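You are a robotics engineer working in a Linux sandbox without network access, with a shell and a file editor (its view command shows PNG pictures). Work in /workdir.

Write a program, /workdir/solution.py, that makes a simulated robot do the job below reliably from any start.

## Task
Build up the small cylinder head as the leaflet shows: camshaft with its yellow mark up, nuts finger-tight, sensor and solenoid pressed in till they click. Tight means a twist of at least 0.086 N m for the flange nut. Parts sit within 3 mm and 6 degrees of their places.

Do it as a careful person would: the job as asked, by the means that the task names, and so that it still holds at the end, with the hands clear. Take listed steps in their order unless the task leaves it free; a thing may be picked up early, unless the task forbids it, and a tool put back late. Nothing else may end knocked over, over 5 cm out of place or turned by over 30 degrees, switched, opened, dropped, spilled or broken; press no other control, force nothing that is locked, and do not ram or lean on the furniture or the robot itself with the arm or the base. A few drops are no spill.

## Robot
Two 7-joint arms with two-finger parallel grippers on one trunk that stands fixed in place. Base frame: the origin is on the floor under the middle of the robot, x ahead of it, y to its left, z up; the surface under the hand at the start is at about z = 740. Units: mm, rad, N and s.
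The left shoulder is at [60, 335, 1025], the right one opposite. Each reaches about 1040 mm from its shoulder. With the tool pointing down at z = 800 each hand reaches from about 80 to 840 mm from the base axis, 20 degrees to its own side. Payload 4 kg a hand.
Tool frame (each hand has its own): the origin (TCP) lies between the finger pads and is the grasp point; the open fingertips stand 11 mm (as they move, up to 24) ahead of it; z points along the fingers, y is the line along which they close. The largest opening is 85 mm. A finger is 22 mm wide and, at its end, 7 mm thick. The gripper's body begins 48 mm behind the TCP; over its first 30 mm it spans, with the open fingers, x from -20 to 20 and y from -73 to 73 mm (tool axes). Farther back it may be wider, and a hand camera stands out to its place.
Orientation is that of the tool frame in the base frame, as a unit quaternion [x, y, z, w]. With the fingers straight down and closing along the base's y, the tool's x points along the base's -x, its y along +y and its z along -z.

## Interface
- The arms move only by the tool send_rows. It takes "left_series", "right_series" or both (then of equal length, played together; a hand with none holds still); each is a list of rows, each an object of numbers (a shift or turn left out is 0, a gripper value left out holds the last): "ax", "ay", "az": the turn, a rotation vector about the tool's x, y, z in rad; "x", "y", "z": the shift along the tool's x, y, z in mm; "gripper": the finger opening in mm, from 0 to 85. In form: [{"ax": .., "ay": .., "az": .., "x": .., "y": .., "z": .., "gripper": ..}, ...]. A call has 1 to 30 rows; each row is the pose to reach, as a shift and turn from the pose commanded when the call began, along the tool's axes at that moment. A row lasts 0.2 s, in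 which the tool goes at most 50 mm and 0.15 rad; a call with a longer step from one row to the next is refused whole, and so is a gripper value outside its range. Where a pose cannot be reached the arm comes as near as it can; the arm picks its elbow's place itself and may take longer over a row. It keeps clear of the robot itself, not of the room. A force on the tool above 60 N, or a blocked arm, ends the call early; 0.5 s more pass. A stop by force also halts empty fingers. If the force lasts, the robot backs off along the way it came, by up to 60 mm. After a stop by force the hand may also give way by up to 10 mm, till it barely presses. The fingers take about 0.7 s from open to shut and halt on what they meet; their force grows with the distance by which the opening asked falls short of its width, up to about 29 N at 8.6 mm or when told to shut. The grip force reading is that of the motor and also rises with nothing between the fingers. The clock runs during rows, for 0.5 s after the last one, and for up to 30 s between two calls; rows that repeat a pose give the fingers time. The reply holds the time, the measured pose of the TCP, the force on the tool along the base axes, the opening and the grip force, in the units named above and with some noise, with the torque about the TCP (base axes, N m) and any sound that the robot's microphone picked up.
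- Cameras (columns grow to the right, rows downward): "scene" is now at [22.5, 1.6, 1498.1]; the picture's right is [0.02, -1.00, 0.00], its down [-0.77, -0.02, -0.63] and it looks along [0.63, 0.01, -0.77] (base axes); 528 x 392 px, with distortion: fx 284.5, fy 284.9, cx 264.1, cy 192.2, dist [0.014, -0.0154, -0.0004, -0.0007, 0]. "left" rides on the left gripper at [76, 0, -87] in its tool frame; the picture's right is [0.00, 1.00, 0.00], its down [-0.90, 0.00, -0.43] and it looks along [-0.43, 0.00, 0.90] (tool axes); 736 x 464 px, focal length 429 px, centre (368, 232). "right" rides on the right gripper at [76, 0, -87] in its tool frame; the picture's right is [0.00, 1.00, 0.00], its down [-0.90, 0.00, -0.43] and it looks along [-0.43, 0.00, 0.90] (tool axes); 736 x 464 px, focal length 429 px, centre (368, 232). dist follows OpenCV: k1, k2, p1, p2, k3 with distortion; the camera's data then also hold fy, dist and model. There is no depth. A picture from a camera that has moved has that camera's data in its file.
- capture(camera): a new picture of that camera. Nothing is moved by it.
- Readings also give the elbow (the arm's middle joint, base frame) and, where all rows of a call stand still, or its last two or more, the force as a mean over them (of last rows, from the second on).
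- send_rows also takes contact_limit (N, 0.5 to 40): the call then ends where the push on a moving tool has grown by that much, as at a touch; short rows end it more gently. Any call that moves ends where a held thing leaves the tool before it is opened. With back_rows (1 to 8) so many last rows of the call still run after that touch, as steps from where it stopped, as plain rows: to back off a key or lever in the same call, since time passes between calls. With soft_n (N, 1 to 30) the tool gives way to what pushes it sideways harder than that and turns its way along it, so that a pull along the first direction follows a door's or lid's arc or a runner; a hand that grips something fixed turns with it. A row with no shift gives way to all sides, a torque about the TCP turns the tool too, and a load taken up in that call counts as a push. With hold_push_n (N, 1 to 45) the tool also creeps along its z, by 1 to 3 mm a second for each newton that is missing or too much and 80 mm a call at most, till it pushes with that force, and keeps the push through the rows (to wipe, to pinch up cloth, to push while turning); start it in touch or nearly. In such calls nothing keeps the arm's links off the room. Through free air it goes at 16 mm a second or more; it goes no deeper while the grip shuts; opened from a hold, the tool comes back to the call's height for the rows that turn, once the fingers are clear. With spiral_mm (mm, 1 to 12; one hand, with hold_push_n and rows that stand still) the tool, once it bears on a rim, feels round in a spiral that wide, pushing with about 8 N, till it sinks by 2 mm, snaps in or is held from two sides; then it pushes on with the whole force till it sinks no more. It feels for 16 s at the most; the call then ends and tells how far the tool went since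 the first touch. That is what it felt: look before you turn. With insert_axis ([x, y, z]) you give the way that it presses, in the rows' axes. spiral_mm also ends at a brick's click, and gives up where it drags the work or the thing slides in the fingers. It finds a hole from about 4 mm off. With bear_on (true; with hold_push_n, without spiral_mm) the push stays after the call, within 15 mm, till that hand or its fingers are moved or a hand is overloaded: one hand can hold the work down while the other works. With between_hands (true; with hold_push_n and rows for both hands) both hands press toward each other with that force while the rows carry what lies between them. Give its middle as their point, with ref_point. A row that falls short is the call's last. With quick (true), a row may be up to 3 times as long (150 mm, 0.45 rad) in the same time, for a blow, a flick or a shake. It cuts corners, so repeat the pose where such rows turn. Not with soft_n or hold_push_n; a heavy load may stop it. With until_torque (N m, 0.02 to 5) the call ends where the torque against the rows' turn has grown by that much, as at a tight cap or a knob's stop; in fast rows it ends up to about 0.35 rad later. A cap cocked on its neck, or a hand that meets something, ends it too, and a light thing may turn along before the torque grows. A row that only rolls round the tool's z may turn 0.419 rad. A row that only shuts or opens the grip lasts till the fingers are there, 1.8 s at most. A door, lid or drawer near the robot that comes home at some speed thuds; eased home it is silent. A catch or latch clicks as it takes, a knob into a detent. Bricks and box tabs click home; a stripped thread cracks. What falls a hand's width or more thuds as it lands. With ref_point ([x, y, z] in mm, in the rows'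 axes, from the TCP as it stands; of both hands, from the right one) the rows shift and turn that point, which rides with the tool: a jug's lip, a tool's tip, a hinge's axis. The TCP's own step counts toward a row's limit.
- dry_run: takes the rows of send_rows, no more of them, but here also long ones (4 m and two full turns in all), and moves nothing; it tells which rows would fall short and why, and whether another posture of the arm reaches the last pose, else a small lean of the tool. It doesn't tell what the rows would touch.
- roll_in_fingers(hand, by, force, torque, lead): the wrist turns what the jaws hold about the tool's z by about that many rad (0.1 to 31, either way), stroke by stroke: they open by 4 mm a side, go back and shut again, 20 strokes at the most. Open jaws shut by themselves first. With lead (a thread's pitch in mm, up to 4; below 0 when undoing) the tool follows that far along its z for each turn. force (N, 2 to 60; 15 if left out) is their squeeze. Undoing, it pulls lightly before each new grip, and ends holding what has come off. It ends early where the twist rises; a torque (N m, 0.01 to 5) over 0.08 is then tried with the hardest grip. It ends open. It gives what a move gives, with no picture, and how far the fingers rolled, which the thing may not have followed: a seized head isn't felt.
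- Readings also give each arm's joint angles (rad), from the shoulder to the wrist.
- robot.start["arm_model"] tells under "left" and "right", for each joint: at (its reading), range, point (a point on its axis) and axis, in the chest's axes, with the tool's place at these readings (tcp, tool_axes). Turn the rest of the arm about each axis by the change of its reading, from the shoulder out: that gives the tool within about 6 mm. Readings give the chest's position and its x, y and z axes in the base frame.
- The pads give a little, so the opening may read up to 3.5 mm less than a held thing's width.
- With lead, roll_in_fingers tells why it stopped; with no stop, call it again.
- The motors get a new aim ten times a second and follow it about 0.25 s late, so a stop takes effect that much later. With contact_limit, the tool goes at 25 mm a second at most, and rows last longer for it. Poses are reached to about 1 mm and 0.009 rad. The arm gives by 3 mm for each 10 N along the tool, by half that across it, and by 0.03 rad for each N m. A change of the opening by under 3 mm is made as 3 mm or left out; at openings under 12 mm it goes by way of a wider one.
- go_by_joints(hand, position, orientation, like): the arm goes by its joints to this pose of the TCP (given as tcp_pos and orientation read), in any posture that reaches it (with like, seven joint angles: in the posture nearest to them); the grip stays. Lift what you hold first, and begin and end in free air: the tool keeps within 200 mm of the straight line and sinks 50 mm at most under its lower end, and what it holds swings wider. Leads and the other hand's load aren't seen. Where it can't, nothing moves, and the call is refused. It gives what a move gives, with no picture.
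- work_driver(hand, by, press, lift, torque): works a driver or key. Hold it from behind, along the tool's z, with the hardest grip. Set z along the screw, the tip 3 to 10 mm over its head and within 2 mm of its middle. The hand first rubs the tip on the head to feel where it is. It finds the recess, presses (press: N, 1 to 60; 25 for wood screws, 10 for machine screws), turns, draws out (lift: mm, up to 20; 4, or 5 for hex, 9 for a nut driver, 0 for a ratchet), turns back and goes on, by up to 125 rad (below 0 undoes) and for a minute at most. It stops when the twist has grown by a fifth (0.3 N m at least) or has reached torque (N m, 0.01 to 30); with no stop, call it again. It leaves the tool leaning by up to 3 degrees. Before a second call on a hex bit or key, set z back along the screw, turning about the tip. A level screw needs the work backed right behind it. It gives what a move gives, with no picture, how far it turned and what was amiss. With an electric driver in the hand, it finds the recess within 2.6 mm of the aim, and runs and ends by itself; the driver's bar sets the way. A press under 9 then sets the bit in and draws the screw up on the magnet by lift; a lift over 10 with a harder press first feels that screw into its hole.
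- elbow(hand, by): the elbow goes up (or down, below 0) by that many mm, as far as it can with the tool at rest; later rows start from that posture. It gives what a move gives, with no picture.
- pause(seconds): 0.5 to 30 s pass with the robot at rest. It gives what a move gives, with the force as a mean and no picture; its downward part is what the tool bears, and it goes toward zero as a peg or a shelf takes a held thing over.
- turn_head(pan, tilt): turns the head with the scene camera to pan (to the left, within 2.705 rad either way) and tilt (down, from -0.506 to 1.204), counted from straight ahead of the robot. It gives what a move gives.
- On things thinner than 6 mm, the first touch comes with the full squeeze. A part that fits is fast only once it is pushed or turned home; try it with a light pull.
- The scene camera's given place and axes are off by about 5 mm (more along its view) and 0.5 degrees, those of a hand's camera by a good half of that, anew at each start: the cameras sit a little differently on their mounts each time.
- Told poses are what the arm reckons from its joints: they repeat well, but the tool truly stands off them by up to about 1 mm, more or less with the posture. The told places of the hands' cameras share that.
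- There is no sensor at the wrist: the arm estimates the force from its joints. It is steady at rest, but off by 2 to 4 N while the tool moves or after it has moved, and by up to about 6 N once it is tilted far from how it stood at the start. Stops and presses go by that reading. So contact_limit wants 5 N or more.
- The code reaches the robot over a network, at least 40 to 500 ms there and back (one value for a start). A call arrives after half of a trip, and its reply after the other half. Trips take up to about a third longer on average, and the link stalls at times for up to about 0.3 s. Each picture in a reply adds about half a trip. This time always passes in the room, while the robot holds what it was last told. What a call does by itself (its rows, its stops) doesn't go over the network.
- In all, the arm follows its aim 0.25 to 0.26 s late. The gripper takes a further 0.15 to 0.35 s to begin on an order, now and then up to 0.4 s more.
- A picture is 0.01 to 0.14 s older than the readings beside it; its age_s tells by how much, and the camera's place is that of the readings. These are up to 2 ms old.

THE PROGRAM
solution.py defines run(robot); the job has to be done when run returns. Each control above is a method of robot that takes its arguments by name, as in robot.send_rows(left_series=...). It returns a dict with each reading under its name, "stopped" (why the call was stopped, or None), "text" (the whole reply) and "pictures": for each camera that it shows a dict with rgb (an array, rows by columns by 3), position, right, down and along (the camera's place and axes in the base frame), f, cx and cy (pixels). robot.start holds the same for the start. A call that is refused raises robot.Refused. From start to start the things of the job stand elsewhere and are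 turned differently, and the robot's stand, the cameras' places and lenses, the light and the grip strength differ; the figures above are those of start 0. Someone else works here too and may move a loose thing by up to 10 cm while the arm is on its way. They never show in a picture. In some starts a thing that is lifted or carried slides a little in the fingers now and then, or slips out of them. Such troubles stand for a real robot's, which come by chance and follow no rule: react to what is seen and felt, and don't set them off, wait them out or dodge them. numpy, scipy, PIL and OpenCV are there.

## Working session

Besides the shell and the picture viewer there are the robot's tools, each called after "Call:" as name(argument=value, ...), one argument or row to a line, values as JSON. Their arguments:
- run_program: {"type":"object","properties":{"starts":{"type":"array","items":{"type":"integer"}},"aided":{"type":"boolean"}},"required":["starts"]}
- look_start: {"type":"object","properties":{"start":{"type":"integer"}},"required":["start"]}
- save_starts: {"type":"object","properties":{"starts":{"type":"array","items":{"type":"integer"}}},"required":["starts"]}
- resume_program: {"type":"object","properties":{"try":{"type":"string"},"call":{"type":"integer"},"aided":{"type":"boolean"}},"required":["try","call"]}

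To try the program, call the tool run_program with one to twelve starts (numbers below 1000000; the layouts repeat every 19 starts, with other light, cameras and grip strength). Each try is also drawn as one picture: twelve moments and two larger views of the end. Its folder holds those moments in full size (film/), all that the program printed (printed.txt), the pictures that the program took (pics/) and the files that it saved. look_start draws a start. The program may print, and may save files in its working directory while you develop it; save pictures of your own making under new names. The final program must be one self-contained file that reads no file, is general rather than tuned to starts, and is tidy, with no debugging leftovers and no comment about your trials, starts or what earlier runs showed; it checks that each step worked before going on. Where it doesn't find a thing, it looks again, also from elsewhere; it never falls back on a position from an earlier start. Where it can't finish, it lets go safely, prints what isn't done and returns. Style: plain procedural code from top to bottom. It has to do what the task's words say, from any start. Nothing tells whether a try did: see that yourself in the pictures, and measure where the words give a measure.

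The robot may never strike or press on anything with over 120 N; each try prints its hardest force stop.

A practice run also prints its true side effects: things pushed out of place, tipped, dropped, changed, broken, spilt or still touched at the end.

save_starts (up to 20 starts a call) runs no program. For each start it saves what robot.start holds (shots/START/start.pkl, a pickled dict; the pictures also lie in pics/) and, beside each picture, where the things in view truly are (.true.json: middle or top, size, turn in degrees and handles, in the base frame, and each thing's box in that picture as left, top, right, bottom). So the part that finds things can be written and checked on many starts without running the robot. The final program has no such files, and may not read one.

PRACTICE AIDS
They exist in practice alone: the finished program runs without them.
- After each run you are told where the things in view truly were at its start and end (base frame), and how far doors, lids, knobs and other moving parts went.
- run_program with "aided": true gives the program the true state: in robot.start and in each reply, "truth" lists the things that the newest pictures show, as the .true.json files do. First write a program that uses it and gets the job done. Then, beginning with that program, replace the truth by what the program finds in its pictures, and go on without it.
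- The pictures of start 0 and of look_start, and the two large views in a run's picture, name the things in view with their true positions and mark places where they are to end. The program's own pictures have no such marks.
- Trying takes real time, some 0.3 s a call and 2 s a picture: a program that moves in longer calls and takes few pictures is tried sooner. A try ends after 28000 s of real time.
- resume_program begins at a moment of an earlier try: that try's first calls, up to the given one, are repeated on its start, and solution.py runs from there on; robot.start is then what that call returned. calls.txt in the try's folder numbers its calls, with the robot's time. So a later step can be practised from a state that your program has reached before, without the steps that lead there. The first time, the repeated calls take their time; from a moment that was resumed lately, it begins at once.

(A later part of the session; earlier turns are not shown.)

```bash
cd /workdir/dev; cat s5_plan.py s6_look.py
```

```text
# ---------------------------------------------------------------- room for the hand

MAP_CORNER, MAP_SIZE = np.array([0.0, -800.0]), (1600, 1250)
MARGINS = ((1, np.inf), (4, 2.0), (9, 0.6))  # what it costs to come this near to a thing
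HOVER = 70


def height_map(things):
    """The height of what stands on each square millimetre of the table."""
    heights = np.zeros(MAP_SIZE, np.uint8)
    hulls = [apply(thing["pose"], corners_of(solid)) for thing in things for solid in SHAPES[thing["kind"]]["solids"]]
    for hull in sorted(hulls, key=lambda points: points[:, 2].max()):
        cells = np.round(hull[:, :2] - MAP_CORNER).astype(np.int32)
        cv2.fillConvexPoly(heights, cv2.convexHull(cells), round(hull[:, 2].max() - TABLE))
    return heights


def obstacles(but=None):
    """Height maps widened by each margin. The seated camshaft has a layer of its own, as fingers fit under it."""
    bridge = [thing for thing in placed(but) if thing["seat"] is SEATS["camshaft"][0]]
    standing = [thing for thing in placed(but) if thing["seat"] is not SEATS["camshaft"][0]]
    layers = np.dstack([height_map(standing), height_map(bridge)])
    return [cv2.dilate(layers, cv2.getStructuringElement(cv2.MORPH_ELLIPSE, (2 * margin + 1,) * 2)) for margin, _ in MARGINS]


def touching(points, layers, gap=0.8):
    (standing, bridge), z = sample(layers, points[:, :2] - MAP_CORNER).T + gap, points[:, 2] - TABLE
    return ((z < standing) | (np.abs(z - CAM_Z) < bridge - CAM_Z)).any()


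def clear_height(start, goal):
    """The height at which the hand passes over all that stands between these poses."""
    lane = np.zeros(MAP_SIZE, np.uint8)
    cv2.line(lane, *(np.round(pose[:2, 3] - MAP_CORNER).astype(int).tolist() for pose in (start, goal)), 1, 320)
    return TABLE + 105 + max(100.0, (height_map(placed()) * lane).max() if the("leaflet") else 218.0)


def skin(solid, pitch, thicker=0.0):
    """Points all over the solid's surface."""
    half = solid["half"] + thicker
    grid = np.stack(np.meshgrid(*[np.linspace(-h, h, 2 + int(2 * h / pitch)) for h in half]), -1).reshape(-1, 3)
    grid = grid[(np.abs(grid) > half - 0.01).any(1)]
    if solid["round"]:
        grid[:, :2] /= np.maximum(norm(grid[:, :2], axis=1, keepdims=True) / half[0], 1)
    return solid["middle"] + grid


@cache
def gripper_points(gap):
    """Points all over the gripper; those far from the fingertips stand off a little more."""
    return np.vstack([skin(solid, 14, 3) if solid["middle"][2] < -70 else skin(solid, 7) for solid in gripper_solids(gap)])


def tightness(tool, gaps, maps):
    """How tight a pose is for the gripper at these openings: infinite where it would touch."""
    points = apply(tool, np.vstack([gripper_points(gap) for gap in gaps]))
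    points = points[points[:, 2] < TABLE + 220]
    return next((cost for (_, cost), layers in zip(MARGINS, maps) if touching(points, layers)), 0.0)


# ---------------------------------------------------------------- carrying

CARRY_FLOOR, CARRY_ROOM, CARRY_STEP = 22, 12, 17.0


def way_round(start, goal):
    """The corner of the way from start to goal that keeps over bare table and off its edge."""
    table = np.zeros(BARE.shape, np.uint8)
    cv2.fillConvexPoly(table, cv2.convexHull(cv2.findNonZero(np.uint8(BARE))), 1)
    from_edge = cv2.distanceTransform(table, cv2.DIST_L2, 5) * 10
    heights = cv2.dilate(sample(height_map(placed()), TABLE_GRID[..., :2] - MAP_CORNER), np.ones((5, 5), np.uint8))
    risks = 1 + heights / 10 + np.maximum(90 - from_edge, 0) / 10
    corners, shares = TABLE_GRID[..., :2].reshape(-1, 2), np.linspace(0, 1, 60)[:, None, None]
    costs = sum(sample(risks, (end + (corners - end) * shares - corners[0]) / 10).mean(0) * norm(corners - end, axis=1)
                for end in (start, goal))
    return corners[costs.argmin()]


def low_path(hand, goal, corner, long_turn):
    """Poses by way of the corner on which hand and part pass just clear of all that stands there."""
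    start, arm = tool_pose(hand), ARMS[hand]
    first, change = angles_of(start), angles_of(goal) - angles_of(start)
    change[0] = wrap(change[0]) - long_turn * np.copysign(2 * pi, wrap(change[0]))
    stops = np.array([start[:2, 3], corner, goal[:2, 3]])
    lengths = np.cumsum(np.r_[0, norm(np.diff(stops, axis=0), axis=1) + 0.01])
    shares = np.linspace(0, 1, int(max(lengths[-1] / CARRY_STEP, norm(change) / 0.11)) + 2)
    poses = [pointing([np.interp(s * lengths[-1], lengths, stops[:, k]) for k in (0, 1)], *(first + change * s)) for s in shares]
    points = np.vstack([gripper_points(arm["width"]), apply(arm["in_hand"], SHAPES[arm["held"]["kind"]]["points"])])
    heights = TABLE + CARRY_ROOM + np.maximum(obstacles()[-1].max(2), CARRY_FLOOR)
    needed = np.array([(sample(heights, at[:, :2] - MAP_CORNER) - at[:, 2]).max() for at in (apply(pose, points) for pose in poses)])
    needed[[0, -1]] = np.maximum(needed[[0, -1]], [start[2, 3], goal[2, 3]])
    rows_apart = np.abs(np.subtract.outer(range(len(poses)), range(len(poses))))
    poses = [shift(z=z) @ pose for z, pose in zip((needed - 20 * np.maximum(rows_apart - 1, 0)).max(1), poses)]
    return path_between(start, poses[0], CARRY_STEP) + poses[1:] + path_between(poses[-1], goal, CARRY_STEP)


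def carry(hand, goal):
    """Takes the held part to the goal, gently and low; high over everything only where the arm can't go that way."""
    ends = tool_pose(hand)[:2, 3], goal[:2, 3]
    for corner in (way_round(*ends), np.mean(ends, 0)):
        paths = [low_path(hand, goal, corner, long_turn) for long_turn in (0, 1)]
        for path in sorted(paths, key=lambda path: sum(0.3 + min(posture(hand, pose)[0], 20) for pose in path)):
            stations = [within_reach(hand, pose) for pose in path[::1 + len(path) // 28]] + [goal]
            dev("   dry", STATE["robot"].dry_run(**rows_for(hand, stations))["text"][:300].replace("\n", " "), rows_for(hand, stations)[hand + "_series"][-1]["az"])  # dev
            if "fall short" not in STATE["robot"].dry_run(**rows_for(hand, stations))["text"]:
                dev("   carry", len(path), corner, "top", max(pose[2, 3] for pose in path) - goal[2, 3], "worst", max(posture(hand, pose)[0] for pose in path))  # dev
                if dev_drop(hand, path): return False  # dev
                return follow(hand, path) and is_at(hand, goal, 12, 0.06)
    dev("   HIGH CARRY")  # dev
    return travel(hand, goal)


# ---------------------------------------------------------------- ways to hold the parts

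def hold(frame, width, low, tilt, cost):
    """The tool's pose on a part: the fingers close along the frame's y, lean about it, and end at the height low."""
    aside = 7 * np.sin(tilt)
    tool = (frame @ shift(z=low + (11 - abs(aside)) * abs(np.sin(tilt))) @ pointing((0, 0, 0), 0, tilt)
            @ shift(-aside, 0, -fingertip(width)))
    return {"tool": tool, "width": width, "cost": cost}


TILTS = (0, 0.1, -0.1, 0.25, -0.25, 0.5, -0.5, 0.75, -0.75, 1, -1)
# The holds with which the parts fit into the head.
PLUG_HOLDS = [hold(shift(z=38) @ turn(y=-pi / 2) @ shift(z=-12) @ turn(z=yaw), 23, 2, -way * lean, lean / 2)
              for yaw, way in ((0, 1), (pi, -1)) for lean in (0.8, 0.95)]
HOLDS = {
    "tappet": [hold(np.eye(4), 30, 15.5, tilt, 25 * abs(tilt)) for tilt in (0, 0.15, -0.15)],
    "camshaft": [hold(shift(z=-6) @ turn(z=pi + roll) @ turn(y=-pi / 2) @ turn(z=yaw), 23, -10, tilt, 6 * abs(tilt))
                 for yaw in (0, pi) for roll in (0, 0.2, -0.2, 0.4, -0.4) for tilt in (0, 0.2, -0.2)],
    "cap": [hold(np.eye(4), 66, 5, tilt, 4 * abs(tilt)) for tilt in (0, 0.25, -0.25, 0.5, -0.5)],
    "nut": [hold(np.eye(4), 13, 3.2, 0, 0)],
    "solenoid": PLUG_HOLDS, "sensor": PLUG_HOLDS,
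}
SEATS = {
    "tappet": [shift(x, y, 58) for x, y in BORES],
    "camshaft": [shift(0, CAM_Y, CAM_Z - 45) @ ON_REST],
    "cap": [shift(x, y, CAM_Z) for x, y in SADDLES],
    "nut": [shift(x, y, CAP_TOP) for x, y in STUDS],
    "solenoid": [shift(*PORTS["solenoid"], PORT_TOP - 23)], "sensor": [shift(*PORTS["sensor"], PORT_TOP - 23)],
}
# How far above its seat a part first touches the head, and how far it may stay above it when it is set in.
ENTRY = {"tappet": 14, "camshaft": 20, "cap": 28, "nut": 8, "solenoid": 23, "sensor": 23}
# How far a part may slide sideways in the fingers, and how far swing.
PLAY = {"tappet": (0, 0), "camshaft": (2, 0.2), "cap": (0.5, 0.08), "nut": (0, 0), "solenoid": (5, 0.24), "sensor": (5, 0.24)}
# From how far aslant a part still tips back onto its foot.
TIPS_BACK = {"tappet": 0.72, "cap": 0.5, "nut": 0.85}
THREAD, PITCH, NUT_TORQUE = 7.1, 1.25, 0.2
PROUD = {"tappet": 3.5, "camshaft": 2.5, "cap": 2.5, "nut": 12, "solenoid": 10, "sensor": 10}


def alike(kind, pose, anyhow=False):
    """The poses in which the part looks the same; anyhow, a nut's flats may point any way."""
    count = {"camshaft": 1, "cap": 2, "nut": 24 if anyhow else 6}.get(kind, 24)
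    if count == 24 and abs(pose[2, 2]) < 0.95:
        pose = pose @ turn(z=heading(pose[2, :2]) + pi)
    return [pose @ turn(z=2 * pi * k / count) for k in range(count)]


def failures_near(hand, tool):
    """How often the hand has failed about here; tries with the tool turned another way count less."""
    return sum(1 if angle_between(pose[:3, 0], tool[:3, 0]) < 0.6 else 0.4
               for other, pose in FAILED if other == hand and norm(pose[:3, 3] - tool[:3, 3]) < 30)


def easiest(hand, grip, poses, maps, rise=0.0, coming_from=None):
    """Of the part's poses, the one that is easiest with this hold: its cost, itself and the opening."""
    best = np.inf, None, None
    for pose in poses:
        tool = pose @ grip["tool"]
        if tool[2, 2] > -0.5 or 6 * abs(tool[2, 1]) > min(best[0], 3.6):
            continue
        cost = posture(hand, shift(z=rise) @ tool)[0] + 6 * abs(tool[2, 1]) + 5 * failures_near(hand, tool)
        if coming_from is not None:
            cost += 0.15 * angle_between(tool[:3, 1], coming_from[:3, 1])
        for extra, dearer in ((14, 0), (7, 0.8)):
            if cost + dearer < best[0]:
                total = cost + dearer + tightness(tool, (grip["width"], grip["width"] + extra), maps)
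                if total < best[0] and tightness(tool @ shift(z=-HOVER), (grip["width"] + extra,), maps) < np.inf:
                    best = total, pose, grip["width"] + extra
    return best


def cheapest(plans):
    return min(plans, key=lambda plan: plan["cost"], default={"cost": np.inf})


def free_seats(kind):
    return [seat for seat in SEATS[kind] if not any(thing["seat"] is seat for thing in THINGS)]


def ways_into_head(kind, maps):
    """For each hand and hold that can fit such a part, the easiest free seat."""
    ways = []
    for hand in HANDS:
        for grip in HOLDS[kind]:
            cost, seat = min(((easiest(hand, grip, alike(kind, the("head")["pose"] @ seat, True), maps, ENTRY[kind])[0], seat)
                              for seat in free_seats(kind)), key=lambda option: option[0])
            if cost < np.inf:
                ways.append({"hand": hand, "grip": grip, "seat": seat, "cost": cost + grip["cost"]})
    return ways


def with_pick(way, poses, maps):
    cost, pose, opening = easiest(way["hand"], way["grip"], poses, maps, 10)
    return {**way, "cost": way["cost"] + cost, "pick": pose, "opening": opening}


def free_spots(count):
    """Bare places on the table, those in easy reach of both hands first."""
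    heights = height_map(placed())
    room = cv2.distanceTransform(np.uint8(BARE & (sample(heights, TABLE_GRID[..., :2] - MAP_CORNER) == 0)), cv2.DIST_L2, 5) * 10
    costs = norm(TABLE_GRID[..., :2] - [480, 0], axis=-1) + 5 * np.maximum(90 - room, 0) + 1e4 * (room < 45)
    spots = []
    while len(spots) < count and costs.min() < 1e4:
        spots.append(TABLE_GRID[np.unravel_index(costs.argmin(), costs.shape)])
        costs[norm(TABLE_GRID - spots[-1], axis=-1) < 70] = 1e4
    return spots


def long_axis(kind, pose):
    return pose[:3, 1 if kind == "cap" else 2]


def surface_of(thing):
    return apply(thing["pose"], np.vstack([skin(solid, 2) for solid in SHAPES[thing["kind"]]["solids"]]))


def other_holds(thing, maps):
    """Holds from every side that has room, however the part lies; they serve only to move it."""
    pose, points, holds = thing["pose"], surface_of(thing), []
    axis = long_axis(thing["kind"], pose)
    yaws = heading(axis if abs(axis[2]) < 0.95 else pose[:3, 0]) + np.arange(24) * pi / 12
    for yaw, tilt, aside, depth in product(yaws, TILTS, (0, 4.5, -4.5, 8.5, -8.5), (-2, 1, 4, 8)):
        tips = pointing(centre_of(thing), yaw, tilt) @ shift(aside, 0, depth)
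        local = apply(inv(tips), points)
        local = local[(np.abs(local[:, 0]) < 12.5) & (local[:, 2] < 0)]
        low, high = local[:, 1].min(), local[:, 1].max()
        width = round(high - low)
        if width > 70 or local[:, 2].min() < -42:
            continue
        tool = tips @ shift(0, (low + high) / 2, -fingertip(width))
        if tightness(tool, (width, width + 7), maps[:1]) < np.inf:
            contacts = [local[np.abs(local[:, 1] - side) < 0.3][:, ::2] for side in (low, high)]
            length = min(norm(np.ptp(contact, axis=0)) for contact in contacts)
            skew = norm(contacts[0].mean(0) - contacts[1].mean(0)) / width
            cost = 4 * (length < 7.5) + 200 * skew ** 2 + abs(aside) / 12 + 0.04 * (8 - depth) ** 2 + width / 15
            holds.append({"tool": inv(pose) @ tool, "width": width, "cost": cost})
    return holds


def landing(kind, grip):
    """How a part in this hold comes down on the table, as nearly the usual way up as the hand can lean:
    its pose about the spot, by what angle it then has to tip over, and how far it has to fall."""
    usual, form = usual_way(kind), SHAPES[kind]
    up, along = usual[2, :3] @ grip["tool"][:3, :3], grip["tool"][2, :3]
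    if kind in PLUG_LENGTH:
        up = along * along[2] - [0, 0, 1.0001]
    tool = pointing((0, 0, 0), 0, np.clip(np.arctan2(-up[0], -up[2]) * (abs(up[1]) < 0.8), -1, 1))
    pose = tool @ inv(grip["tool"])
    lowest = apply(pose, form["corners"])[:, 2].min()
    fall = max(0, lowest + 1.5 - apply(tool, gripper_points(grip["width"]))[:, 2].min())
    yaw = heading(long_axis(kind, usual)) - heading(long_axis(kind, pose))
    return turn(z=yaw) @ shift(*-apply(pose, form["middle"])[:2], fall - lowest) @ pose, angle_between(tool[2, :3], up), fall


def landings(kind, grip, spot):
    count, pose = {"tappet": 24, "nut": 24, "cap": 2}.get(kind, 1), landing(kind, grip)[0]
    return [spot @ turn(z=2 * pi * k / count) @ pose for k in range(count)]


def plan_to_move(thing, ways):
    """How to lay the part, the usual way up or nearer to that, on a bare spot from where one of these ways is easy."""
    kind, maps, picks, plans = thing["kind"], obstacles(thing), [], []
    for grip in other_holds(thing, maps) + HOLDS[kind]:
        _, tips_by, fall = landing(kind, grip)
        cost = grip["cost"] + 2 + 3 * tips_by + 12 * (tips_by > TIPS_BACK.get(kind, pi)) + fall
        picks += [with_pick({"hand": hand, "grip": grip, "seat": None, "cost": cost}, [thing["pose"]], maps) for hand in HANDS]
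    picks = [pick for hand in HANDS for pick in sorted((p for p in picks if p["hand"] == hand), key=lambda p: p["cost"])[:8]]
    for place, yaw in product(free_spots(6), np.arange(12) * pi / 6 if kind not in ("tappet", "nut") else (0,)):
        spot = shift(*place) @ turn(z=yaw)
        pose = spot @ usual_way(kind)
        if sample(maps[-1], apply(pose, SHAPES[kind]["points"])[:, :2] - MAP_CORNER).any():
            continue
        onwards = cheapest(with_pick(way, alike(kind, pose), maps) for way in ways)["cost"] if ways else 0.0
        for pick in picks:
            if pick["cost"] + onwards < cheapest(plans)["cost"]:
                cost = easiest(pick["hand"], pick["grip"], landings(kind, pick["grip"], spot), maps, 10)[0]
                plans.append({**pick, "cost": pick["cost"] + cost + onwards, "spot": spot})
    return {**cheapest(plans), "thing": thing}


def plan_for(thing):
    """How to take the part: straight into a seat or, where that is awkward, first to a handier place."""
    kind, maps = thing["kind"], obstacles(thing)
    ways = ways_into_head(kind, maps)
    poses = [] if kind in ("tappet", "cap", "nut") and thing["pose"][2, 2] < 0.995 else alike(kind, thing["pose"])
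    direct = {**cheapest(with_pick(way, poses, maps) for way in ways), "thing": thing}
    if not ways or direct["cost"] < cheapest(ways)["cost"] + 6:
        return direct
    return cheapest([direct, plan_to_move(thing, ways)])


def way_out(thing, tool, width, maps):
    """Where the gripped part is drawn first: straight up or, from under something, back along the fingers."""
    points = np.vstack([surface_of(thing), apply(tool, gripper_points(width))])
    move = min((np.array([0, 0, 45.0]), -HOVER * tool[:3, 2]),
               key=lambda move: sum(touching(points + move * share, maps[0]) for share in np.arange(0.2, 3, 0.2)))
    return shift(*move) @ tool


def free_run(points, way, layers):
    """How far, up to 45 mm, these points can slide that way."""
    return next((length for length in range(0, 45, 3) if touching(points + way * (length + 3), layers, -2.0)), 45)


def touches_for(thing, maps):
    """The ways to set the shut fingertips onto the part's top."""
    points, middle, touches = surface_of(thing), centre_of(thing), []
    over = [*middle[:2], points[norm((points - middle)[:, :2], axis=1) < 11, 2].max() + TIP_RADIUS]
    for yaw, tilt, ahead, aside in product(np.arange(24) * pi / 12, TILTS, (0, 4, -4), (0, 5, -5)):
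        tool = (shift(*over) @ turn(z=yaw) @ pointing((ahead, aside, 0), 0, tilt)
                @ shift(-TIP_RADIUS * np.sign(tilt), 0, TIP_RADIUS - fingertip(0)))
        if tightness(tool, (0,), maps[:1]) + tightness(tool @ shift(z=-HOVER), (0,), maps[:1]) < np.inf:
            cost = 3 * abs(tilt) + (abs(ahead) + abs(aside)) / 3
            touches += [{"thing": thing, "hand": hand, "tool": tool, "cost": cost + 5 * failures_near(hand, tool)}
                        for hand in HANDS if posture(hand, tool)[0] < np.inf]
    return touches


def plan_to_drag(thing):
    """How to draw the part, under the shut fingertips, to where the fingers have most room to take it."""
    maps, moves = obstacles(thing), []
    touches, narrowed = touches_for(thing, maps), cv2.erode(maps[0], np.ones((5, 5), np.uint8))
    for angle in np.arange(16) * pi / 8 + heading(the("head")["pose"][:3, 0]):
        way = turn(z=angle)[:3, 0]
        room = free_run(surface_of(thing), way, narrowed)
        moves += [(len(other_holds({**thing, "pose": shift(*way * length) @ thing["pose"]}, maps)) + length / 100, way * length)
                  for length in (room, room / 2) if length > 5 and touches]
    for _, move in sorted(moves, key=lambda option: -option[0]):
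        plans = []
        for touch in touches:
            poses = [shift(*move * share) @ touch["tool"] for share in np.linspace(0, 1, 4)]
            worst = max(posture(touch["hand"], pose)[0] + tightness(pose, (0,), maps) for pose in poses)
            plans.append({**touch, "move": move, "cost": touch["cost"] + worst})
        if cheapest(plans)["cost"] < np.inf:
            return cheapest(plans)
    return cheapest([])


# ---------------------------------------------------------------- looking round

SWEEP = [((x, y), height, turned) for height, turned in ((380, 0), (300, 1.2))
         for x, y in ((560, -150), (400, -330), (650, -400), (780, -150), (400, 0), (560, 200), (400, 350), (650, 420), (780, 150))]


class Stuck(Exception):
    """The job cannot go on."""


def hand_near(point):
    return "left" if point[1] > 0 else "right"


def look_down(hand, point, height=300, turned=0.0, kinds=None):
    """Looks at the table from above this point and notes what stands there."""
    outwards, maps = heading(np.array(point[:2]) - ARMS[hand]["shoulder"][:2]), obstacles()
    views = [(within_reach(hand, viewpoint((*point[:2], TABLE + height + more), outwards + pi + turned + aside)),
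              abs(aside) + more / 40) for more in (0, 80) for aside in (0, 0.8, -0.8, 1.6, -1.6, 2.3, -2.3)]
    view = min(views, key=lambda v: v[1] + posture(hand, v[0])[0] + tightness(shift(z=-25) @ v[0], (85,), maps))[0]
    make_way_for(hand)
    travel(hand, view, 85)
    shot = take_shot(hand)
    note_things(shot, ["stand"] + [kind for kind in SEATS if free_seats(kind)] if kinds is None else kinds)
    return shot


def view_of(hand, point, yaw, nearest, leans, maps):
    """The closest easy pose from which the camera looks towards yaw at the point, and its cost."""
    views = []
    for more, lean in product((0, 30, 60, 100, 150, 220), leans):
        back = apply(turn(z=yaw) @ turn(y=-lean), [0, 0, nearest + more])
        wanted = viewpoint(point + back, yaw, lean)
        view = within_reach(hand, wanted)
        cost = more / 25 + 8 * abs(lean - leans[0]) + norm(view[:3, 3] - wanted[:3, 3]) / 12
        views.append((view, cost + posture(hand, view)[0] + 3 * tightness(shift(z=-20) @ view, (85,), maps)))
    return min(views, key=lambda view: view[1])


def look_round(point, nearest):
    """Pictures of the point from four sides."""
    maps, rounds = obstacles(), []
    for hand in HANDS:
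        inwards = heading(ARMS[hand]["shoulder"] - point)
        rounds.append((hand, [view_of(hand, point, inwards + aside, nearest, (0.45, 0.25, 0), maps) for aside in (-2.3, -0.8, 0.8, 2.3)]))
    hand, views = min(rounds, key=lambda option: sum(min(cost, 20) for _, cost in option[1]))
    make_way_for(hand)
    return [take_shot(hand) for view, cost in views if cost < np.inf and travel(hand, view, 85)]


def find_head():
    for hand, point in (("left", (600, 110)), ("right", (600, -110)), ("left", (480, 250)), ("left", (700, 0))):
        look_down(hand, point, 620, kinds=[kind for kind in ("head", "leaflet") if not the(kind)])
        if the("head") and the("leaflet"):
            return
    if not the("head"):
        raise Stuck("the cylinder head was not found")


def set_head(pose):
    the("head")["pose"] = pose
    for thing in THINGS:
        if thing["seat"] is not None:
            thing["pose"] = pose @ thing["seat"]


def remeasure_head(shot, span=3):
    head = the("head")
    pose = slide(SHAPES["head"], head["pose"], shot, span, placed(head))[0]
    pose, score = fit(SHAPES["head"], pose, [shot], (span, span, 1, 0.002, 0.002, span / 300), placed(head))
    dev("   head", inv(head["pose"]) @ pose, score)  # dev
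    if score > 0.45:
        set_head(pose)
    return score > 0.45


def check_head():
    """Makes sure of the head's place, and finds it anew where it has been moved."""
    for _ in range(3):
        place = the("head")["pose"][:3, 3]
        if remeasure_head(look_down(hand_near(place), place, 400, kinds=()), 15):
            return
        forget(of_kind("head"))
        find_head()
    raise Stuck("the cylinder head can no longer be made out")


def get_to_know(hand):
    """Calibrates the hand's camera on the head."""
    for height in (375, 340, 420):
        head = the("head")["pose"]
        outwards = heading(head[:2, 3] - ARMS[hand]["shoulder"][:2])
        shots = []
        make_way_for(hand)
        for yaw in outwards + pi + np.array([-1.3, 0, 1.3]):
            travel(hand, viewpoint(head[:3, 3] + [10 * np.cos(yaw), 10 * np.sin(yaw), height], yaw), 85)
            shots.append(take_shot(hand))
        pose, score = calibrate(hand, shots, shift(*head[:2, 3], TABLE) @ turn(z=heading(head[:3, 0])))
        dev("score", score)  # dev
        if score > 0.6:
            return set_head(pose)
        ARMS[hand]["mount"] = np.eye(4)
        forget(of_kind("head"))
        find_head()
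    raise Stuck("the %s camera could not be calibrated" % hand)


def take_stock():
    """Calibrates both cameras and looks the table over till every thing has been seen."""
    find_head()
    for hand in HANDS:
        get_to_know(hand)
        for x in (690, 420):
            look_down(hand, (x, 280 * ARMS[hand]["side"]), 410)
    for point, height, turned in SWEEP[:9]:
        if any(len(of_kind(kind)) != COUNTS[kind] for kind in ("stand", *SEATS)):
            look_down(hand_near(point), point, height, turned)


# ---------------------------------------------------------------- searching for a part

def mislay(thing, place):
    """Notes that the part has to be found anew, and looked at closely, as it may lie anyhow."""
    dev("MISLAID", thing["kind"], place)  # dev
    forget([thing])
    MISSING.append((thing["kind"], place))


def hunt_at(kind, point, radius):
    shots = look_round(point, 150 + radius + np.ptp(SHAPES[kind]["corners"], axis=0).max() / 2)
    pose, score = hunt(kind, shots, point, radius) if len(shots) > 1 else (None, 0.0)
    if pose is not None: dev("   HUNT", kind, point, radius, len(shots), "->", apply(pose, SHAPES[kind]["middle"]), pose[:3, 2], score, dev_truth(kind, apply(pose, SHAPES[kind]["middle"])))  # dev
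    return new_thing(kind, pose, score, fallen=True)


def search_table(kind, looks, known):
    """Looks closely at all that these looks show away from the known places; gives the part, or None."""
    for point, height, turned in looks:
        shot = look_down(hand_near(point), point, height, turned)
        new = [thing for thing in loose(kind) if all(norm((centre_of(thing) - place)[:2]) > 8 for place in known)]
        forget(new)
        for place in [centre_of(thing) for thing in new] + strays(shot, kind):
            if all(norm((place - other)[:2]) > 8 for other in known):
                known.append(place)
                thing = hunt_at(kind, place, 21)
                if thing["score"] > 0.36:
                    return thing
    return None


def search_among(kind, points):
    """Looks closely round these points, in turn, where the part may lie on other things; gives what is most like it."""
    found = []
    for point in points:
        found.append(hunt_at(kind, point, 76))
        if found[-1]["score"] > 0.45:
            break
    return max(found, key=lambda thing: thing["score"])


def lies_in(kind, pose, seat):
    off, middle = inv(the("head")["pose"] @ seat) @ pose, SHAPES[kind]["middle"]
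    apart = apply(pose, middle) - apply(the("head")["pose"] @ seat, middle)
    return norm(apart[:2]) < 2.2 and -3 < apart[2] < PROUD[kind] and off[2, 2] > 0.995


def search(kind, near):
    """Searches for one more such part: round this place, in the head, on the holders, and all over the table."""
    known = [centre_of(thing) for thing in loose(kind)]
    thing = search_table(kind, [(near, 360, 0), (near, 440, 1.6)], known)
    if thing is None:
        points = [*apply(the("head")["pose"], [(x, 0, 75) for x in (-75, 0, 75)]), *map(centre_of, of_kind("stand") + of_kind("rest"))]
        if all(norm((point - near)[:2]) > 50 for point in points):
            points.append(np.array([*near[:2], TABLE + 20]))
        likeliest = search_among(kind, sorted(points, key=lambda point: norm(point - near)))
        thing = likeliest if likeliest["score"] > 0.42 else search_table(kind, SWEEP, known) or likeliest
    if thing["score"] > 0.33:
        thing["seat"] = next((seat for seat in free_seats(kind) if lies_in(kind, thing["pose"], seat)), None)
        THINGS.append(thing)
        set_head(the("head")["pose"])
```

```bash
cd /workdir/dev; cat s7_handle.py s8_main.py devlib.py; cat rep.sh
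```

```text
# ---------------------------------------------------------------- taking and putting

def set_fingers(hand, gap):
    send(hand, [tool_pose(hand)], gap)


def feel_to(hand, goal, limit=7.0, pace=2.0):
    """Goes slowly to the goal and stops at a touch; gives the way that is left."""
    start = tool_pose(hand)
    count = int(np.clip(norm(goal[:3, 3] - start[:3, 3]) / pace, 2, 30))
    send(hand, [shift(*(start[:3, 3] - goal[:3, 3]) * (1 - k / count)) @ goal for k in range(1, count + 1)], contact_limit=limit)
    dev("   felt", inv(goal) @ tool_pose(hand), dev_state(hand))  # dev
    return norm(goal[:3, 3] - tool_pose(hand)[:3, 3])


def push_down(hand, force, rows=10, **options):
    """Presses straight down with this force, however the tool leans."""
    tool = tool_pose(hand)
    reply = send(hand, [tool] * rows, hold_push_n=force, insert_axis=(-tool[2, :3]).tolist(), **options)
    dev("   pushed", force, tool_pose(hand)[:3, 3] - tool[:3, 3], dev_state(hand))  # dev
    return reply


def holds_it(hand, width, anyhow=False):
    return (width / 2 if anyhow else width - 4.5) < finger_gap(hand) < width + (5 if anyhow else 3)


def held_pose(hand):
    return tool_pose(hand) @ ARMS[hand]["in_hand"]


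def remeasure_held(shot):
    """Finds how the part truly lies in the fingers, also after it has slid down or swung in them."""
    arm, tool = ARMS[shot["hand"]], shot["tool"]
    kind, believed = arm["held"]["kind"], tool @ arm["in_hand"]
    pads = tool @ shift(z=fingertip(arm["width"]) - 8) @ turn(y=heading(-tool[2, [2, 0]]))
    aside, swing_by = PLAY[kind]
    nudges = shifts(np.linspace(-1.5, 1.5, 7), 0, 0)
    slides = np.vstack([shifts(np.arange(-aside, aside + 0.1, 0.5), 0, np.arange(-aside, 7.6, 0.5)) @ turn(y=a)
                        for a in np.arange(-swing_by, swing_by + 0.01, 0.04)])
    fits = [fit(SHAPES[kind], best_match(SHAPES[kind], believed, pads @ moves @ inv(pads), shot)[0], [shot], slack, axes=pads,
                reaches=(3, 2, 2))
            for moves, slack in ((nudges, (1, 0.4, 0.3, 0.01, 0.02, 0.02)), (slides, (0.3 + aside, 0.4, 1, 0.01, 0.02, 0.02)))]
    pose, score = fits[int(fits[1][1] > max(fits[0][1] + 0.03, 0.38))]
    dev("   held", *[v for p, s in fits for v in (inv(pads) @ p @ inv(believed) @ pads, s)])  # dev
    if score > 0.33:
        arm["in_hand"] = inv(tool) @ pose
    return max(fits[0][1], fits[1][1]) > 0.18


def close_in(hand, tool):
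    """Goes in along the fingers and shuts them; tells whether nothing stood in the way."""
    go(hand, tool @ shift(z=-28))
    settle(hand, tool @ shift(z=-28))
    if feel_to(hand, tool, pace=3.5) > 3:
        return False
    settle(hand, tool)
    set_fingers(hand, 0)
    dev("   shut", dev_state(hand))  # dev
    return True


def draw_off(hand, opening):
    set_fingers(hand, opening)
    go(hand, tool_pose(hand) @ shift(z=-HOVER), 15)


def take(plan):
    """Picks the part up; tells whether the hand now holds it."""
    thing, hand, grip = plan["thing"], plan["hand"], plan["grip"]
    make_way_for(hand)
    if not travel(hand, plan["pick"] @ grip["tool"] @ shift(z=-HOVER), plan["opening"]):
        return False
    seen, score = measure(thing["kind"], thing["pose"], take_shot(hand), placed(thing), 2.5 if thing["fallen"] else 5)
    dev("   hover", seen[:3, 3] - thing["pose"][:3, 3], inv(thing["pose"]) @ seen, score)  # dev
    if score < 0.25 and not (thing["fallen"] and score == 0):
        return False
    thing["pose"] = pose = seen @ inv(thing["pose"]) @ plan["pick"]
    maps = obstacles(thing)
    if tightness(pose @ grip["tool"], (grip["width"], plan["opening"]), [cv2.erode(maps[0], None)]) == np.inf:
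        dev("   NOT CLEAR")  # dev
        return False
    if not close_in(hand, pose @ grip["tool"]) or not holds_it(hand, grip["width"], plan["seat"] is None):
        draw_off(hand, plan["opening"])
        return False
    in_hand, middle = inv(tool_pose(hand)) @ pose, SHAPES[thing["kind"]]["middle"]
    in_hand[1, 3] += apply(inv(grip["tool"]), middle)[1] - apply(in_hand, middle)[1]
    ARMS[hand].update(held=thing, in_hand=in_hand, width=round(finger_gap(hand)))
    goal, thing["pose"] = way_out(thing, tool_pose(hand), grip["width"], maps), None
    lifted = go(hand, goal, 15, contact_limit=25)
    if still_held(hand) and not lifted:
        let_go(hand, plan["opening"])
    if still_held(hand) and plan["seat"] is not None:
        remeasure_held(take_shot(hand))
    return still_held(hand)


def drag(plan):
    """Draws the part along under the shut fingertips, with a light push."""
    hand, tool = plan["hand"], plan["tool"]
    make_way_for(hand)
    FAILED.append((hand, tool))
    if travel(hand, tool @ shift(z=-HOVER), 0):
        go(hand, tool @ shift(z=-12), 15)
        settle(hand, tool @ shift(z=-12))
        feel_to(hand, shift(z=-2) @ tool, 5, 1.2)
        send(hand, [shift(*plan["move"] * share) @ tool_pose(hand) for share in np.linspace(-0.2, 1, 28).clip(0)],
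             hold_push_n=6, insert_axis=(-tool[2, :3]).tolist())
        dev("   DRAGGED", plan["move"], tool_pose(hand)[:3, 3] - tool[:3, 3], np.degrees(angles_of(tool)), dev_state(hand))  # dev
        go(hand, tool_pose(hand) @ shift(z=-HOVER), 15)


def still_held(hand):
    """Whether the part is still in the fingers; one that is gone has to be found anew."""
    arm = ARMS[hand]
    if arm["held"] and not holds_it(hand, arm["width"]):
        dev("LOST", arm["held"]["kind"], dev_state(hand))  # dev
        set_fingers(hand, 0)
        arm["width"] = round(finger_gap(hand))
        if arm["width"] < 6:
            mislay(arm["held"], apply(held_pose(hand), SHAPES[arm["held"]["kind"]]["middle"]))
            arm["held"] = None
    return arm["held"] is not None


def let_go(hand, opening):
    arm = ARMS[hand]
    arm["held"]["pose"], arm["held"] = held_pose(hand), None
    draw_off(hand, opening)


def grip_of(hand):
    return {"tool": inv(ARMS[hand]["in_hand"]), "width": ARMS[hand]["width"]}


def bring_over(hand, poses, rise):
    """Carries the part to above the easiest of these poses; gives that pose and the opening to let go with."""
    cost, goal, opening = easiest(hand, grip_of(hand), poses, obstacles(), rise, tool_pose(hand))
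    dev("   bring over", cost, opening)  # dev
    if cost == np.inf:
        return None, None
    tool = goal @ grip_of(hand)["tool"]
    arrived = carry(hand, shift(z=rise + 18) @ tool)
    if still_held(hand) and not arrived:
        FAILED.append((hand, tool))
    return (goal, opening) if still_held(hand) and arrived else (None, None)


def lower_and_leave(hand, way_down, opening):
    """Lowers the part till it touches and lets go. Unless it is a plug, it may tip, so it is looked at anew."""
    feel_to(hand, shift(z=-way_down) @ tool_pose(hand), 5, 1.2)
    if still_held(hand):
        thing = ARMS[hand]["held"]
        let_go(hand, opening)
        thing["fallen"] = False
        if thing["kind"] not in PLUG_LENGTH:
            mislay(thing, centre_of(thing))


def put_down(hand, spots):
    """Lays the held part on the easiest of these spots."""
    poses = [pose for spot in spots for pose in landings(ARMS[hand]["held"]["kind"], grip_of(hand), spot)]
    goal, opening = bring_over(hand, poses, 15)
    if goal is not None:
        go(hand, shift(z=16) @ goal @ grip_of(hand)["tool"], 15)
        lower_and_leave(hand, 18, opening)


def lay_aside(hand):
    """Frees the hand by laying its part on some bare place or, failing that, where it is."""
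    for _ in range(3):
        if still_held(hand):
            put_down(hand, [shift(*place) @ turn(z=yaw) for place in free_spots(6) for yaw in np.arange(8) * pi / 4])
    if still_held(hand):
        lower_and_leave(hand, tool_pose(hand)[2, 3] - TABLE, ARMS[hand]["width"] + 10)


# ---------------------------------------------------------------- fitting the parts

def line_up(hand, seat, rise):
    """Measures the held part and the head; gives the tool's pose with the part in the seat."""
    shot = take_shot(hand)
    if not (remeasure_held(shot) & remeasure_head(shot)):
        return None
    tool = the("head")["pose"] @ seat @ inv(ARMS[hand]["in_hand"])
    go(hand, shift(z=rise) @ tool, 15)
    settle(hand, shift(z=rise) @ tool)
    return tool if still_held(hand) else None


def proud_of(hand, tool):
    return tool_pose(hand)[2, 3] - tool[2, 3]


def start_thread(hand):
    """Gives the held nut its first turn under a light push; tells whether it then holds against a light pull."""
    room = np.clip(2.85 - ARMS[hand]["side"] * STATE["reply"][hand + "_joint angles"][6], 0.3, 3.0)
    tool, axis = tool_pose(hand), shift(*held_pose(hand)[:3, 3])
    send(hand, [axis @ turn(z=-a) @ inv(axis) @ tool for a in np.arange(0, room, 0.12)], hold_push_n=5)
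    dev("   first turn", room, tool_pose(hand)[:3, 3] - tool[:3, 3], dev_state(hand))  # dev
    return feel_to(hand, shift(z=7) @ tool_pose(hand), 10, 0.7) > 4.5


def lower_in(hand, tool, attempt):
    """Lowers the held part into its seat by feel; tells whether it went in."""
    kind = ARMS[hand]["held"]["kind"]
    feel_to(hand, shift(z=4 if kind == "nut" else -2) @ tool, 7, 1.3)
    dev("   proud", kind, proud_of(hand, tool))  # dev
    if kind == "nut":
        if attempt and proud_of(hand, tool) > 5:
            push_down(hand, 5, spiral_mm=2)
        return 5 < proud_of(hand, tool) < PROUD[kind] and start_thread(hand)
    if proud_of(hand, tool) > PROUD[kind] and still_held(hand):
        push_down(hand, 10, spiral_mm=3.5)
        dev("   SPIRAL proud", kind, proud_of(hand, tool))  # dev
    return proud_of(hand, tool) < PROUD[kind]


def set_in(hand, seat):
    """Sets the held part into its seat and lets go of it; keeps hold of one that won't go in."""
    thing, rise = ARMS[hand]["held"], ENTRY[ARMS[hand]["held"]["kind"]]
    goal, opening = bring_over(hand, alike(thing["kind"], the("head")["pose"] @ seat, True), rise)
    if goal is None:
        return
    turned_seat, thing["snaps"] = inv(the("head")["pose"]) @ goal, STATE["snaps"]
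    tool = line_up(hand, turned_seat, rise + 5)
    for attempt in range(3):
        tool = None if tool is None else line_up(hand, turned_seat, rise + 5)
        went_in = tool is not None and lower_in(hand, tool, attempt)
        if not still_held(hand):
            return
        if went_in:
            let_go(hand, opening)
            thing["seat"] = seat
            return set_head(the("head")["pose"])
        if tool is not None:
            go(hand, shift(z=rise + 12 - proud_of(hand, tool)) @ tool_pose(hand), 6, contact_limit=25)
    FAILED.append((hand, goal @ grip_of(hand)["tool"]))


def come_over(thing, point, width, opening):
    """Brings the handier hand to just above the seated part; gives it, and its pose with the fingertips at the point."""
    maps = obstacles(thing)
    options = [(hand, pointing(point, yaw) @ shift(z=-fingertip(width))) for hand in HANDS for yaw in np.arange(24) * pi / 12]
    hand, tool = min(options, key=lambda o: posture(o[0], shift(z=20) @ o[1])[0] + tightness(o[1], (opening,), maps)
                     + norm(tool_pose(o[0])[:3, 3] - point) / 150)
    make_way_for(hand)
    if not travel(hand, shift(z=50) @ tool, opening):
        return hand, None
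    go(hand, shift(z=20) @ tool)
    settle(hand, shift(z=20) @ tool)
    return hand, tool


def tighten(thing):
    """Turns the nut down with the fingers; tells whether it got tight, at the end of its thread."""
    hand, tool = come_over(thing, apply(thing["pose"], [0, 0, 3.5]), 13, 23)
    if tool is None:
        return False
    left, tight = THREAD, False
    for _ in range(6):
        feel_to(hand, pointing(tool[:3, 3] + [0, 0, max(left, 0)], angles_of(tool_pose(hand))[0]), 10)
        reply = note_reply(hand, STATE["robot"].roll_in_fingers(hand=hand, by=31, lead=PITCH, torque=NUT_TORQUE))
        left -= float(reply["text"].split("fingers rolled:")[1].split()[0]) * PITCH / (2 * pi)
        dev("   rolled", left, tool_pose(hand)[:3, 3] - tool[:3, 3])  # dev
        if reply["stopped"]:
            set_fingers(hand, 27)
            tight = "twist" in reply["stopped"]
            if left < 1.5:
                break
            left = 0
    dev("   TIGHT" if tight else "   NOT TIGHT")  # dev
    dev_twist(hand)  # dev
    draw_off(hand, 27)
    return tight


def press_home(thing):
    """Presses the plug in with shut fingertips; tells whether it has clicked."""
    hand, tool = come_over(thing, apply(thing["pose"], [0, 0, PLUG_LENGTH[thing["kind"]]]), 0, 0)
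    if tool is None:
        return False
    before = thing.get("snaps", STATE["snaps"])
    if feel_to(hand, shift(z=-5) @ tool, 6, 1.3) > 1.5:
        for force in (20, 32, 45):
            push_down(hand, force)
            if STATE["snaps"] > before:
                break
    dev("   CLICK" if STATE["snaps"] > before else "   NO CLICK", proud_of(hand, tool))  # dev
    go(hand, shift(z=HOVER) @ tool, 15)
    set_fingers(hand, 85)
    return STATE["snaps"] > before


def sits_right(thing, shots):
    """Whether the pictures show the part down in its seat."""
    remeasure_head(shots[0])
    form, others = SHAPES[thing["kind"]], placed(thing)
    turns = np.arange(0, pi / 3, 0.13) if thing["kind"] == "nut" else (0,)
    pose = max((best_match(form, thing["pose"] @ turn(z=a), shifts(0, 0, np.arange(-2, 14, 0.5)), shot, others)
                for a in turns for shot in shots), key=lambda f: f[1])[0]
    pose, score = fit(form, pose, shots, (0.4, 0.4, 2, 0.02, 0.02, 0.05), others)
    dev("   inspect", thing["kind"], len(shots), pose[:3, 3] - thing["pose"][:3, 3], score, dev_truth(thing["kind"], centre_of(thing)))  # dev
    return score > 0.4 and norm(apply(pose, form["middle"]) - centre_of(thing)) < 2.6


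def finish(thing):
    """Makes a seated nut or plug fast, and checks each seated part by sight."""
    fast = tighten(thing) if thing["kind"] == "nut" else press_home(thing) if thing["kind"] in PLUG_LENGTH else True
    hand = min(HANDS, key=lambda hand: norm(tool_pose(hand)[:3, 3] - centre_of(thing)))
    there = sits_right(thing, [take_shot(hand)])
    if not there:
        there = any(sits_right(thing, [shot]) for shot in look_round(centre_of(thing), 220))
    thing["done"] = fast and there
    if not there:
        mislay(thing, centre_of(thing))


def camshaft_roll(nearest):
    """Looks at the seated camshaft's flange from above; gives how far the mark stands off the top, or None."""
    camshaft, maps = the("camshaft"), obstacles()
    point = apply(camshaft["pose"], [0, 0, -112])
    options = [(hand, *view_of(hand, point, yaw, nearest, (0,), maps)) for hand in HANDS for yaw in np.arange(8) * pi / 4]
    hand, view, _ = min(options, key=lambda o: o[2] + norm(tool_pose(o[0])[:3, 3] - point) / 300)
    make_way_for(hand)
    travel(hand, view, 85)
    shot = take_shot(hand)
    pose = slide(FLANGE, camshaft["pose"], shot, 2, [])[0]
    pose, score = fit(FLANGE, pose, [shot], (2, 2, 0.5, 0.002, 0.002, 0.004), [])
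    roll = mark_roll(shot, pose)  # dev
    dev("   MARK", hand, "none" if roll is None else np.degrees(roll), score, apply(pose, [0, 0, -112]) - point, dev_truth("camshaft", point))  # dev
    return mark_roll(shot, pose) if score > 0.25 else None


def keep_mark_up():
    """The camshaft is free to creep round in its saddles: turns it back till the mark is on top."""
    for attempt in range(4):
        roll = camshaft_roll(200 + 25 * attempt)
        if roll is None:
            continue
        if abs(roll) < 0.03 + 0.008 * attempt:
            return
        pose, maps = the("camshaft")["pose"], obstacles(the("camshaft"))
        plan = cheapest(with_pick({"hand": hand, "grip": grip, "cost": grip["cost"]}, [pose @ turn(z=roll)], maps)
                        for hand in HANDS for grip in HOLDS["camshaft"])
        if plan["cost"] < np.inf:
            hand, tool = plan["hand"], plan["pick"] @ plan["grip"]["tool"]
            make_way_for(hand)
            if travel(hand, tool @ shift(z=-HOVER), plan["opening"]):
                if close_in(hand, tool) and holds_it(hand, plan["grip"]["width"]):
                    go(hand, pose @ turn(z=-roll) @ inv(pose) @ tool_pose(hand), contact_limit=25)
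                draw_off(hand, plan["opening"])
    raise Stuck("the camshaft's mark could not be brought to the top")


# ---------------------------------------------------------------- the job

STEPS = (("tappet",), ("camshaft",), ("cap",), ("nut",), ("solenoid", "sensor"))


def left_to_do(kinds):
    return [kind for kind in kinds if sum(thing["done"] for thing in of_kind(kind)) < COUNTS[kind]]


def choose(parts):
    """The part to take next: a fallen one first, then the easiest and clearest, else one that is in their way."""
    plans = [plan_for(thing) for thing in parts]
    plan = min(plans, key=lambda p: p["cost"] + 30 * max(0, 0.45 - p["thing"]["score"]) - 100 * p["thing"]["fallen"])
    if plan["cost"] < np.inf:
        return plan["thing"]
    beside = [other for kind in SEATS for other in loose(kind)
              if any(0 < norm(centre_of(other) - centre_of(thing)) < 80 for thing in parts)]
    plan = cheapest(plan_to_move(other, []) for other in beside)
    return plan["thing"] if plan["cost"] < np.inf else None


def move_one(kinds):
    """One try at bringing a part of these kinds into its seat, or a step nearer to it."""
    if not any(loose(kind) for kind in kinds):
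        search(kinds[0], STATE.get("last seen", centre_of(the("head"))))
    parts = [thing for kind in kinds if free_seats(kind) for thing in loose(kind)]
    if not parts:
        if free_seats(kinds[0]):
            raise Stuck("no %s was found" % kinds[0])
        return
    thing = choose(parts)
    if thing is None:
        thing = min(parts, key=lambda part: part["fallen"])
        if thing["fallen"]:
            plan = plan_to_drag(thing)
            if plan["cost"] == np.inf:
                raise Stuck("there is no way to take the %s" % thing["kind"])
            drag(plan)
        return mislay(thing, centre_of(thing))
    kind, place = thing["kind"], centre_of(thing)
    STATE["last seen"] = place
    look_down(hand_near(place), place)
    thing = next((thing for thing in loose(kind) if norm(centre_of(thing) - place) < 15), None)
    if thing is None:
        dev("GONE", kind, place)  # dev
        look_down(hand_near(place), place, 420, 1.6)
        return
    plan = plan_for(thing) if kind in kinds else plan_to_move(thing, [])
    dev("PLAN", kind, plan["cost"], plan.get("hand"), "seat" if plan.get("seat") is not None else plan.get("spot"), *([plan["grip"]["width"], np.degrees(angles_of(plan["pick"] @ plan["grip"]["tool"])), landing(kind, plan["grip"])[1:]] if "spot" in plan else []))  # dev
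    if plan["cost"] == np.inf:
        return
    hand = plan["hand"]
    if not take(plan):
        dev("NOT TAKEN")  # dev
        if thing["pose"] is not None:
            tool = plan["pick"] @ plan["grip"]["tool"]
            if thing["fallen"] or any(failures_near(either, tool) for either in HANDS):
                mislay(thing, place)
            FAILED.append((hand, tool))
    elif plan["seat"] is None:
        put_down(hand, [plan["spot"]])
    else:
        set_in(hand, plan["seat"])
    if still_held(hand):
        dev("NOT PLACED")  # dev
        lay_aside(hand)
        check_head()


def work_on(kinds):
    """Does one step of the leaflet."""
    for _ in range(10 + 4 * sum(COUNTS[kind] for kind in kinds)):
        try:
            while MISSING:
                search(*MISSING.pop())
            if any(free_seats(kind) for kind in kinds):
                move_one([kind for kind in kinds if free_seats(kind)])
            for thing in [thing for thing in THINGS if thing["seat"] is not None and not thing["done"]]:
                finish(thing)
                if not left_to_do(["camshaft"]):
                    keep_mark_up()
        except STATE["robot"].Refused:
            dev(_tb.format_exc())  # dev
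            for hand in HANDS:
                lay_aside(hand)
        if not left_to_do(kinds):
            return
    raise Stuck("the %s would not go in" % left_to_do(kinds)[0])


def run(robot):
    STATE.update(robot=robot, reply=robot.start)
    for hand in HANDS:
        ARMS[hand]["camera"] = inv(tool_pose(hand)) @ told_place(robot.start["pictures"][hand])
    try:
        take_stock()
        for kinds in STEPS:
            work_on(kinds)
        print("The cylinder head is built up.")
    except (Stuck, robot.Refused) as why:
        print("Stopped: %s. Not done: %s." % (why, ", ".join(left_to_do(SEATS)) or "the last check"))
        dev("STUCK", why)  # dev
    dev_end()  # dev
    for hand in HANDS:
        lay_aside(hand)
        park(hand)
import pickle as _pk, copy as _cp, traceback as _tb
_N=[0]; _LOG=[]; _OUT=[]
def _f(a):
    if isinstance(a,np.ndarray) and a.shape==(4,4): return '<%s %s>'%(_f(a[:3,3]),_f(np.degrees(Rotation.from_matrix(a[:3,:3]).as_euler('ZYX'))))
    if isinstance(a,(np.ndarray,list,tuple)) and len(a) and not isinstance(a[0],str): return '['+' '.join(_f(v) for v in a)+']'
    if isinstance(a,(float,np.floating)): return ('%.2f'%a).rstrip('0').rstrip('.')
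    return str(a)
def dev(*a):
    t='%6.1f '%(STATE['reply']['time'] if STATE['reply'] else 0)+' '.join(_f(v) for v in a)
    if STATE['robot'] is None: print(t)
    else: open('log.txt','a').write(t+'\n')
def dev_shot(hand,reply={}):
    _N[0]+=1
    _LOG.append(dict(n=_N[0],hand=hand,gap=finger_gap(hand),**_cp.deepcopy(dict(arms=ARMS,things=THINGS)),time=STATE['reply']['time'],truth=reply.get('truth'),bare=np.packbits(BARE)))
    dev('      shot',_N[0]-1,hand)
    _pk.dump(_LOG,open('shots.pkl','wb'))
_STD=('time','left_','right_','chest','head pan','left joints allow','right joints allow','stopped')
def dev_extra(r): return ' | '.join(l for l in r['text'].split('\n') if not l.startswith(_STD))
def dev_state(h):
    r=STATE['reply']; return 'p=%s F=%s T=%s gap=%s gf=%s j7=%s'%(_f(r[h+'_tcp_pos']),_f(r[h+'_force']),_f(r[h+'_wrist_torque']),r[h+'_finger_gap'],r[h+'_grip_force'],r[h+'_joint angles'][6] if h+'_joint angles' in r else list(r))

_DROP={'at':None}
def dev_drop(hand,path):
    f=_DROP['at']
    k=f(hand,path) if f else None
    if k is None: return False
    k=int(np.clip(k,0,len(path)-1)); a=max(0,k-8)
    if a and not follow(hand,path[:a]): return True
    seg=(path+[path[-1]]*3)[a:k+3]; rows=rows_for(hand,seg); w=min(85,finger_gap(hand)+9)
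    for r in rows[hand+'_series'][max(0,k-a-1):]: r['gripper']=w
    dev('DEVDROP',ARMS[hand]['held']['kind'],k,len(path),path[k]@ARMS[hand]['in_hand'])
    note_reply(hand,STATE['robot'].send_rows(**rows)); set_fingers(hand,w)
    return True

def dev_truth(kind,place):
    T=[t for t in ((_LOG[-1]['truth'] if _LOG else None) or []) if _KIND[t['name']]==kind]
    if not T: return ''
    t=min(T,key=lambda t:norm(t['centre']-place)); return 'true %s tilt %s'%(_f(t['centre']),t['tilt'])
def dev_twist(hand): pass
def dev_end():
    if the('head'):
        p=the('head')['pose'][:3,3]; look_down(hand_near(p),p,330,kinds=())
        for t in _LOG[-1]['truth'] or []:
            if _KIND[t['name']] in SEATS: dev('END',_KIND[t['name']],apply(inv(the('head')['pose']),t['centre']).round(),t['tilt'])
_KIND={'small cylinder head':'head','bucket tappet':'tappet','short camshaft':'camshaft','camshaft bearing cap':'cap','flange nut':'nut','cam sensor':'sensor','oil solenoid':'solenoid','sensor stand':'stand','camshaft rest':'rest','leaflet':'leaflet'}
#!/bin/sh
# rep.sh runs/015_*
for d in "$@"; do echo "== $d"; grep -E "LOST|MISLAID|HUNT|STUCK|NOT |NO CLICK|Traceback|Error|GONE|SPIRAL|HIGH|DEVDROP|refused|thud|force stop|60 N" $d/log.txt | cut -c1-170; 
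echo "  marks: $(grep MARK $d/log.txt | awk '{printf "%s/%s ", $4, $NF}')"
python3 - $d <<'P'
import sys,re,numpy as np
want={'tappet':[(x,14,70) for x in(-81,-29,29,81)],'camshaft':[(-15,14,99)],'cap':[(x,14,109) for x in(-55,55)],'nut':[(x,y,125) for x in(-55,55) for y in(-10,38)],'sensor':[(88,-43,89)],'solenoid':[(-5,-43,95)]}
T=open(sys.argv[1]+'/log.txt').read(); got=[(m[0],np.array(m[1].split(),float),float(m[2])) for m in re.findall(r'END (\w+) \[(.*?)\] (\S+)',T)]
bad=[(k,p) for k in want for p in want[k] if not any(g[0]==k and np.linalg.norm(g[1]-p)<2.9 and g[2]<5 for g in got)]
print('  RESULT','OK' if not bad else bad,'tight',len(re.findall(r'\d +TIGHT',T)),'clicks',len(re.findall(r'\d +CLICK',T)),'camtilt',[g[2] for g in got if g[0]=='camshaft'])
P
done
```

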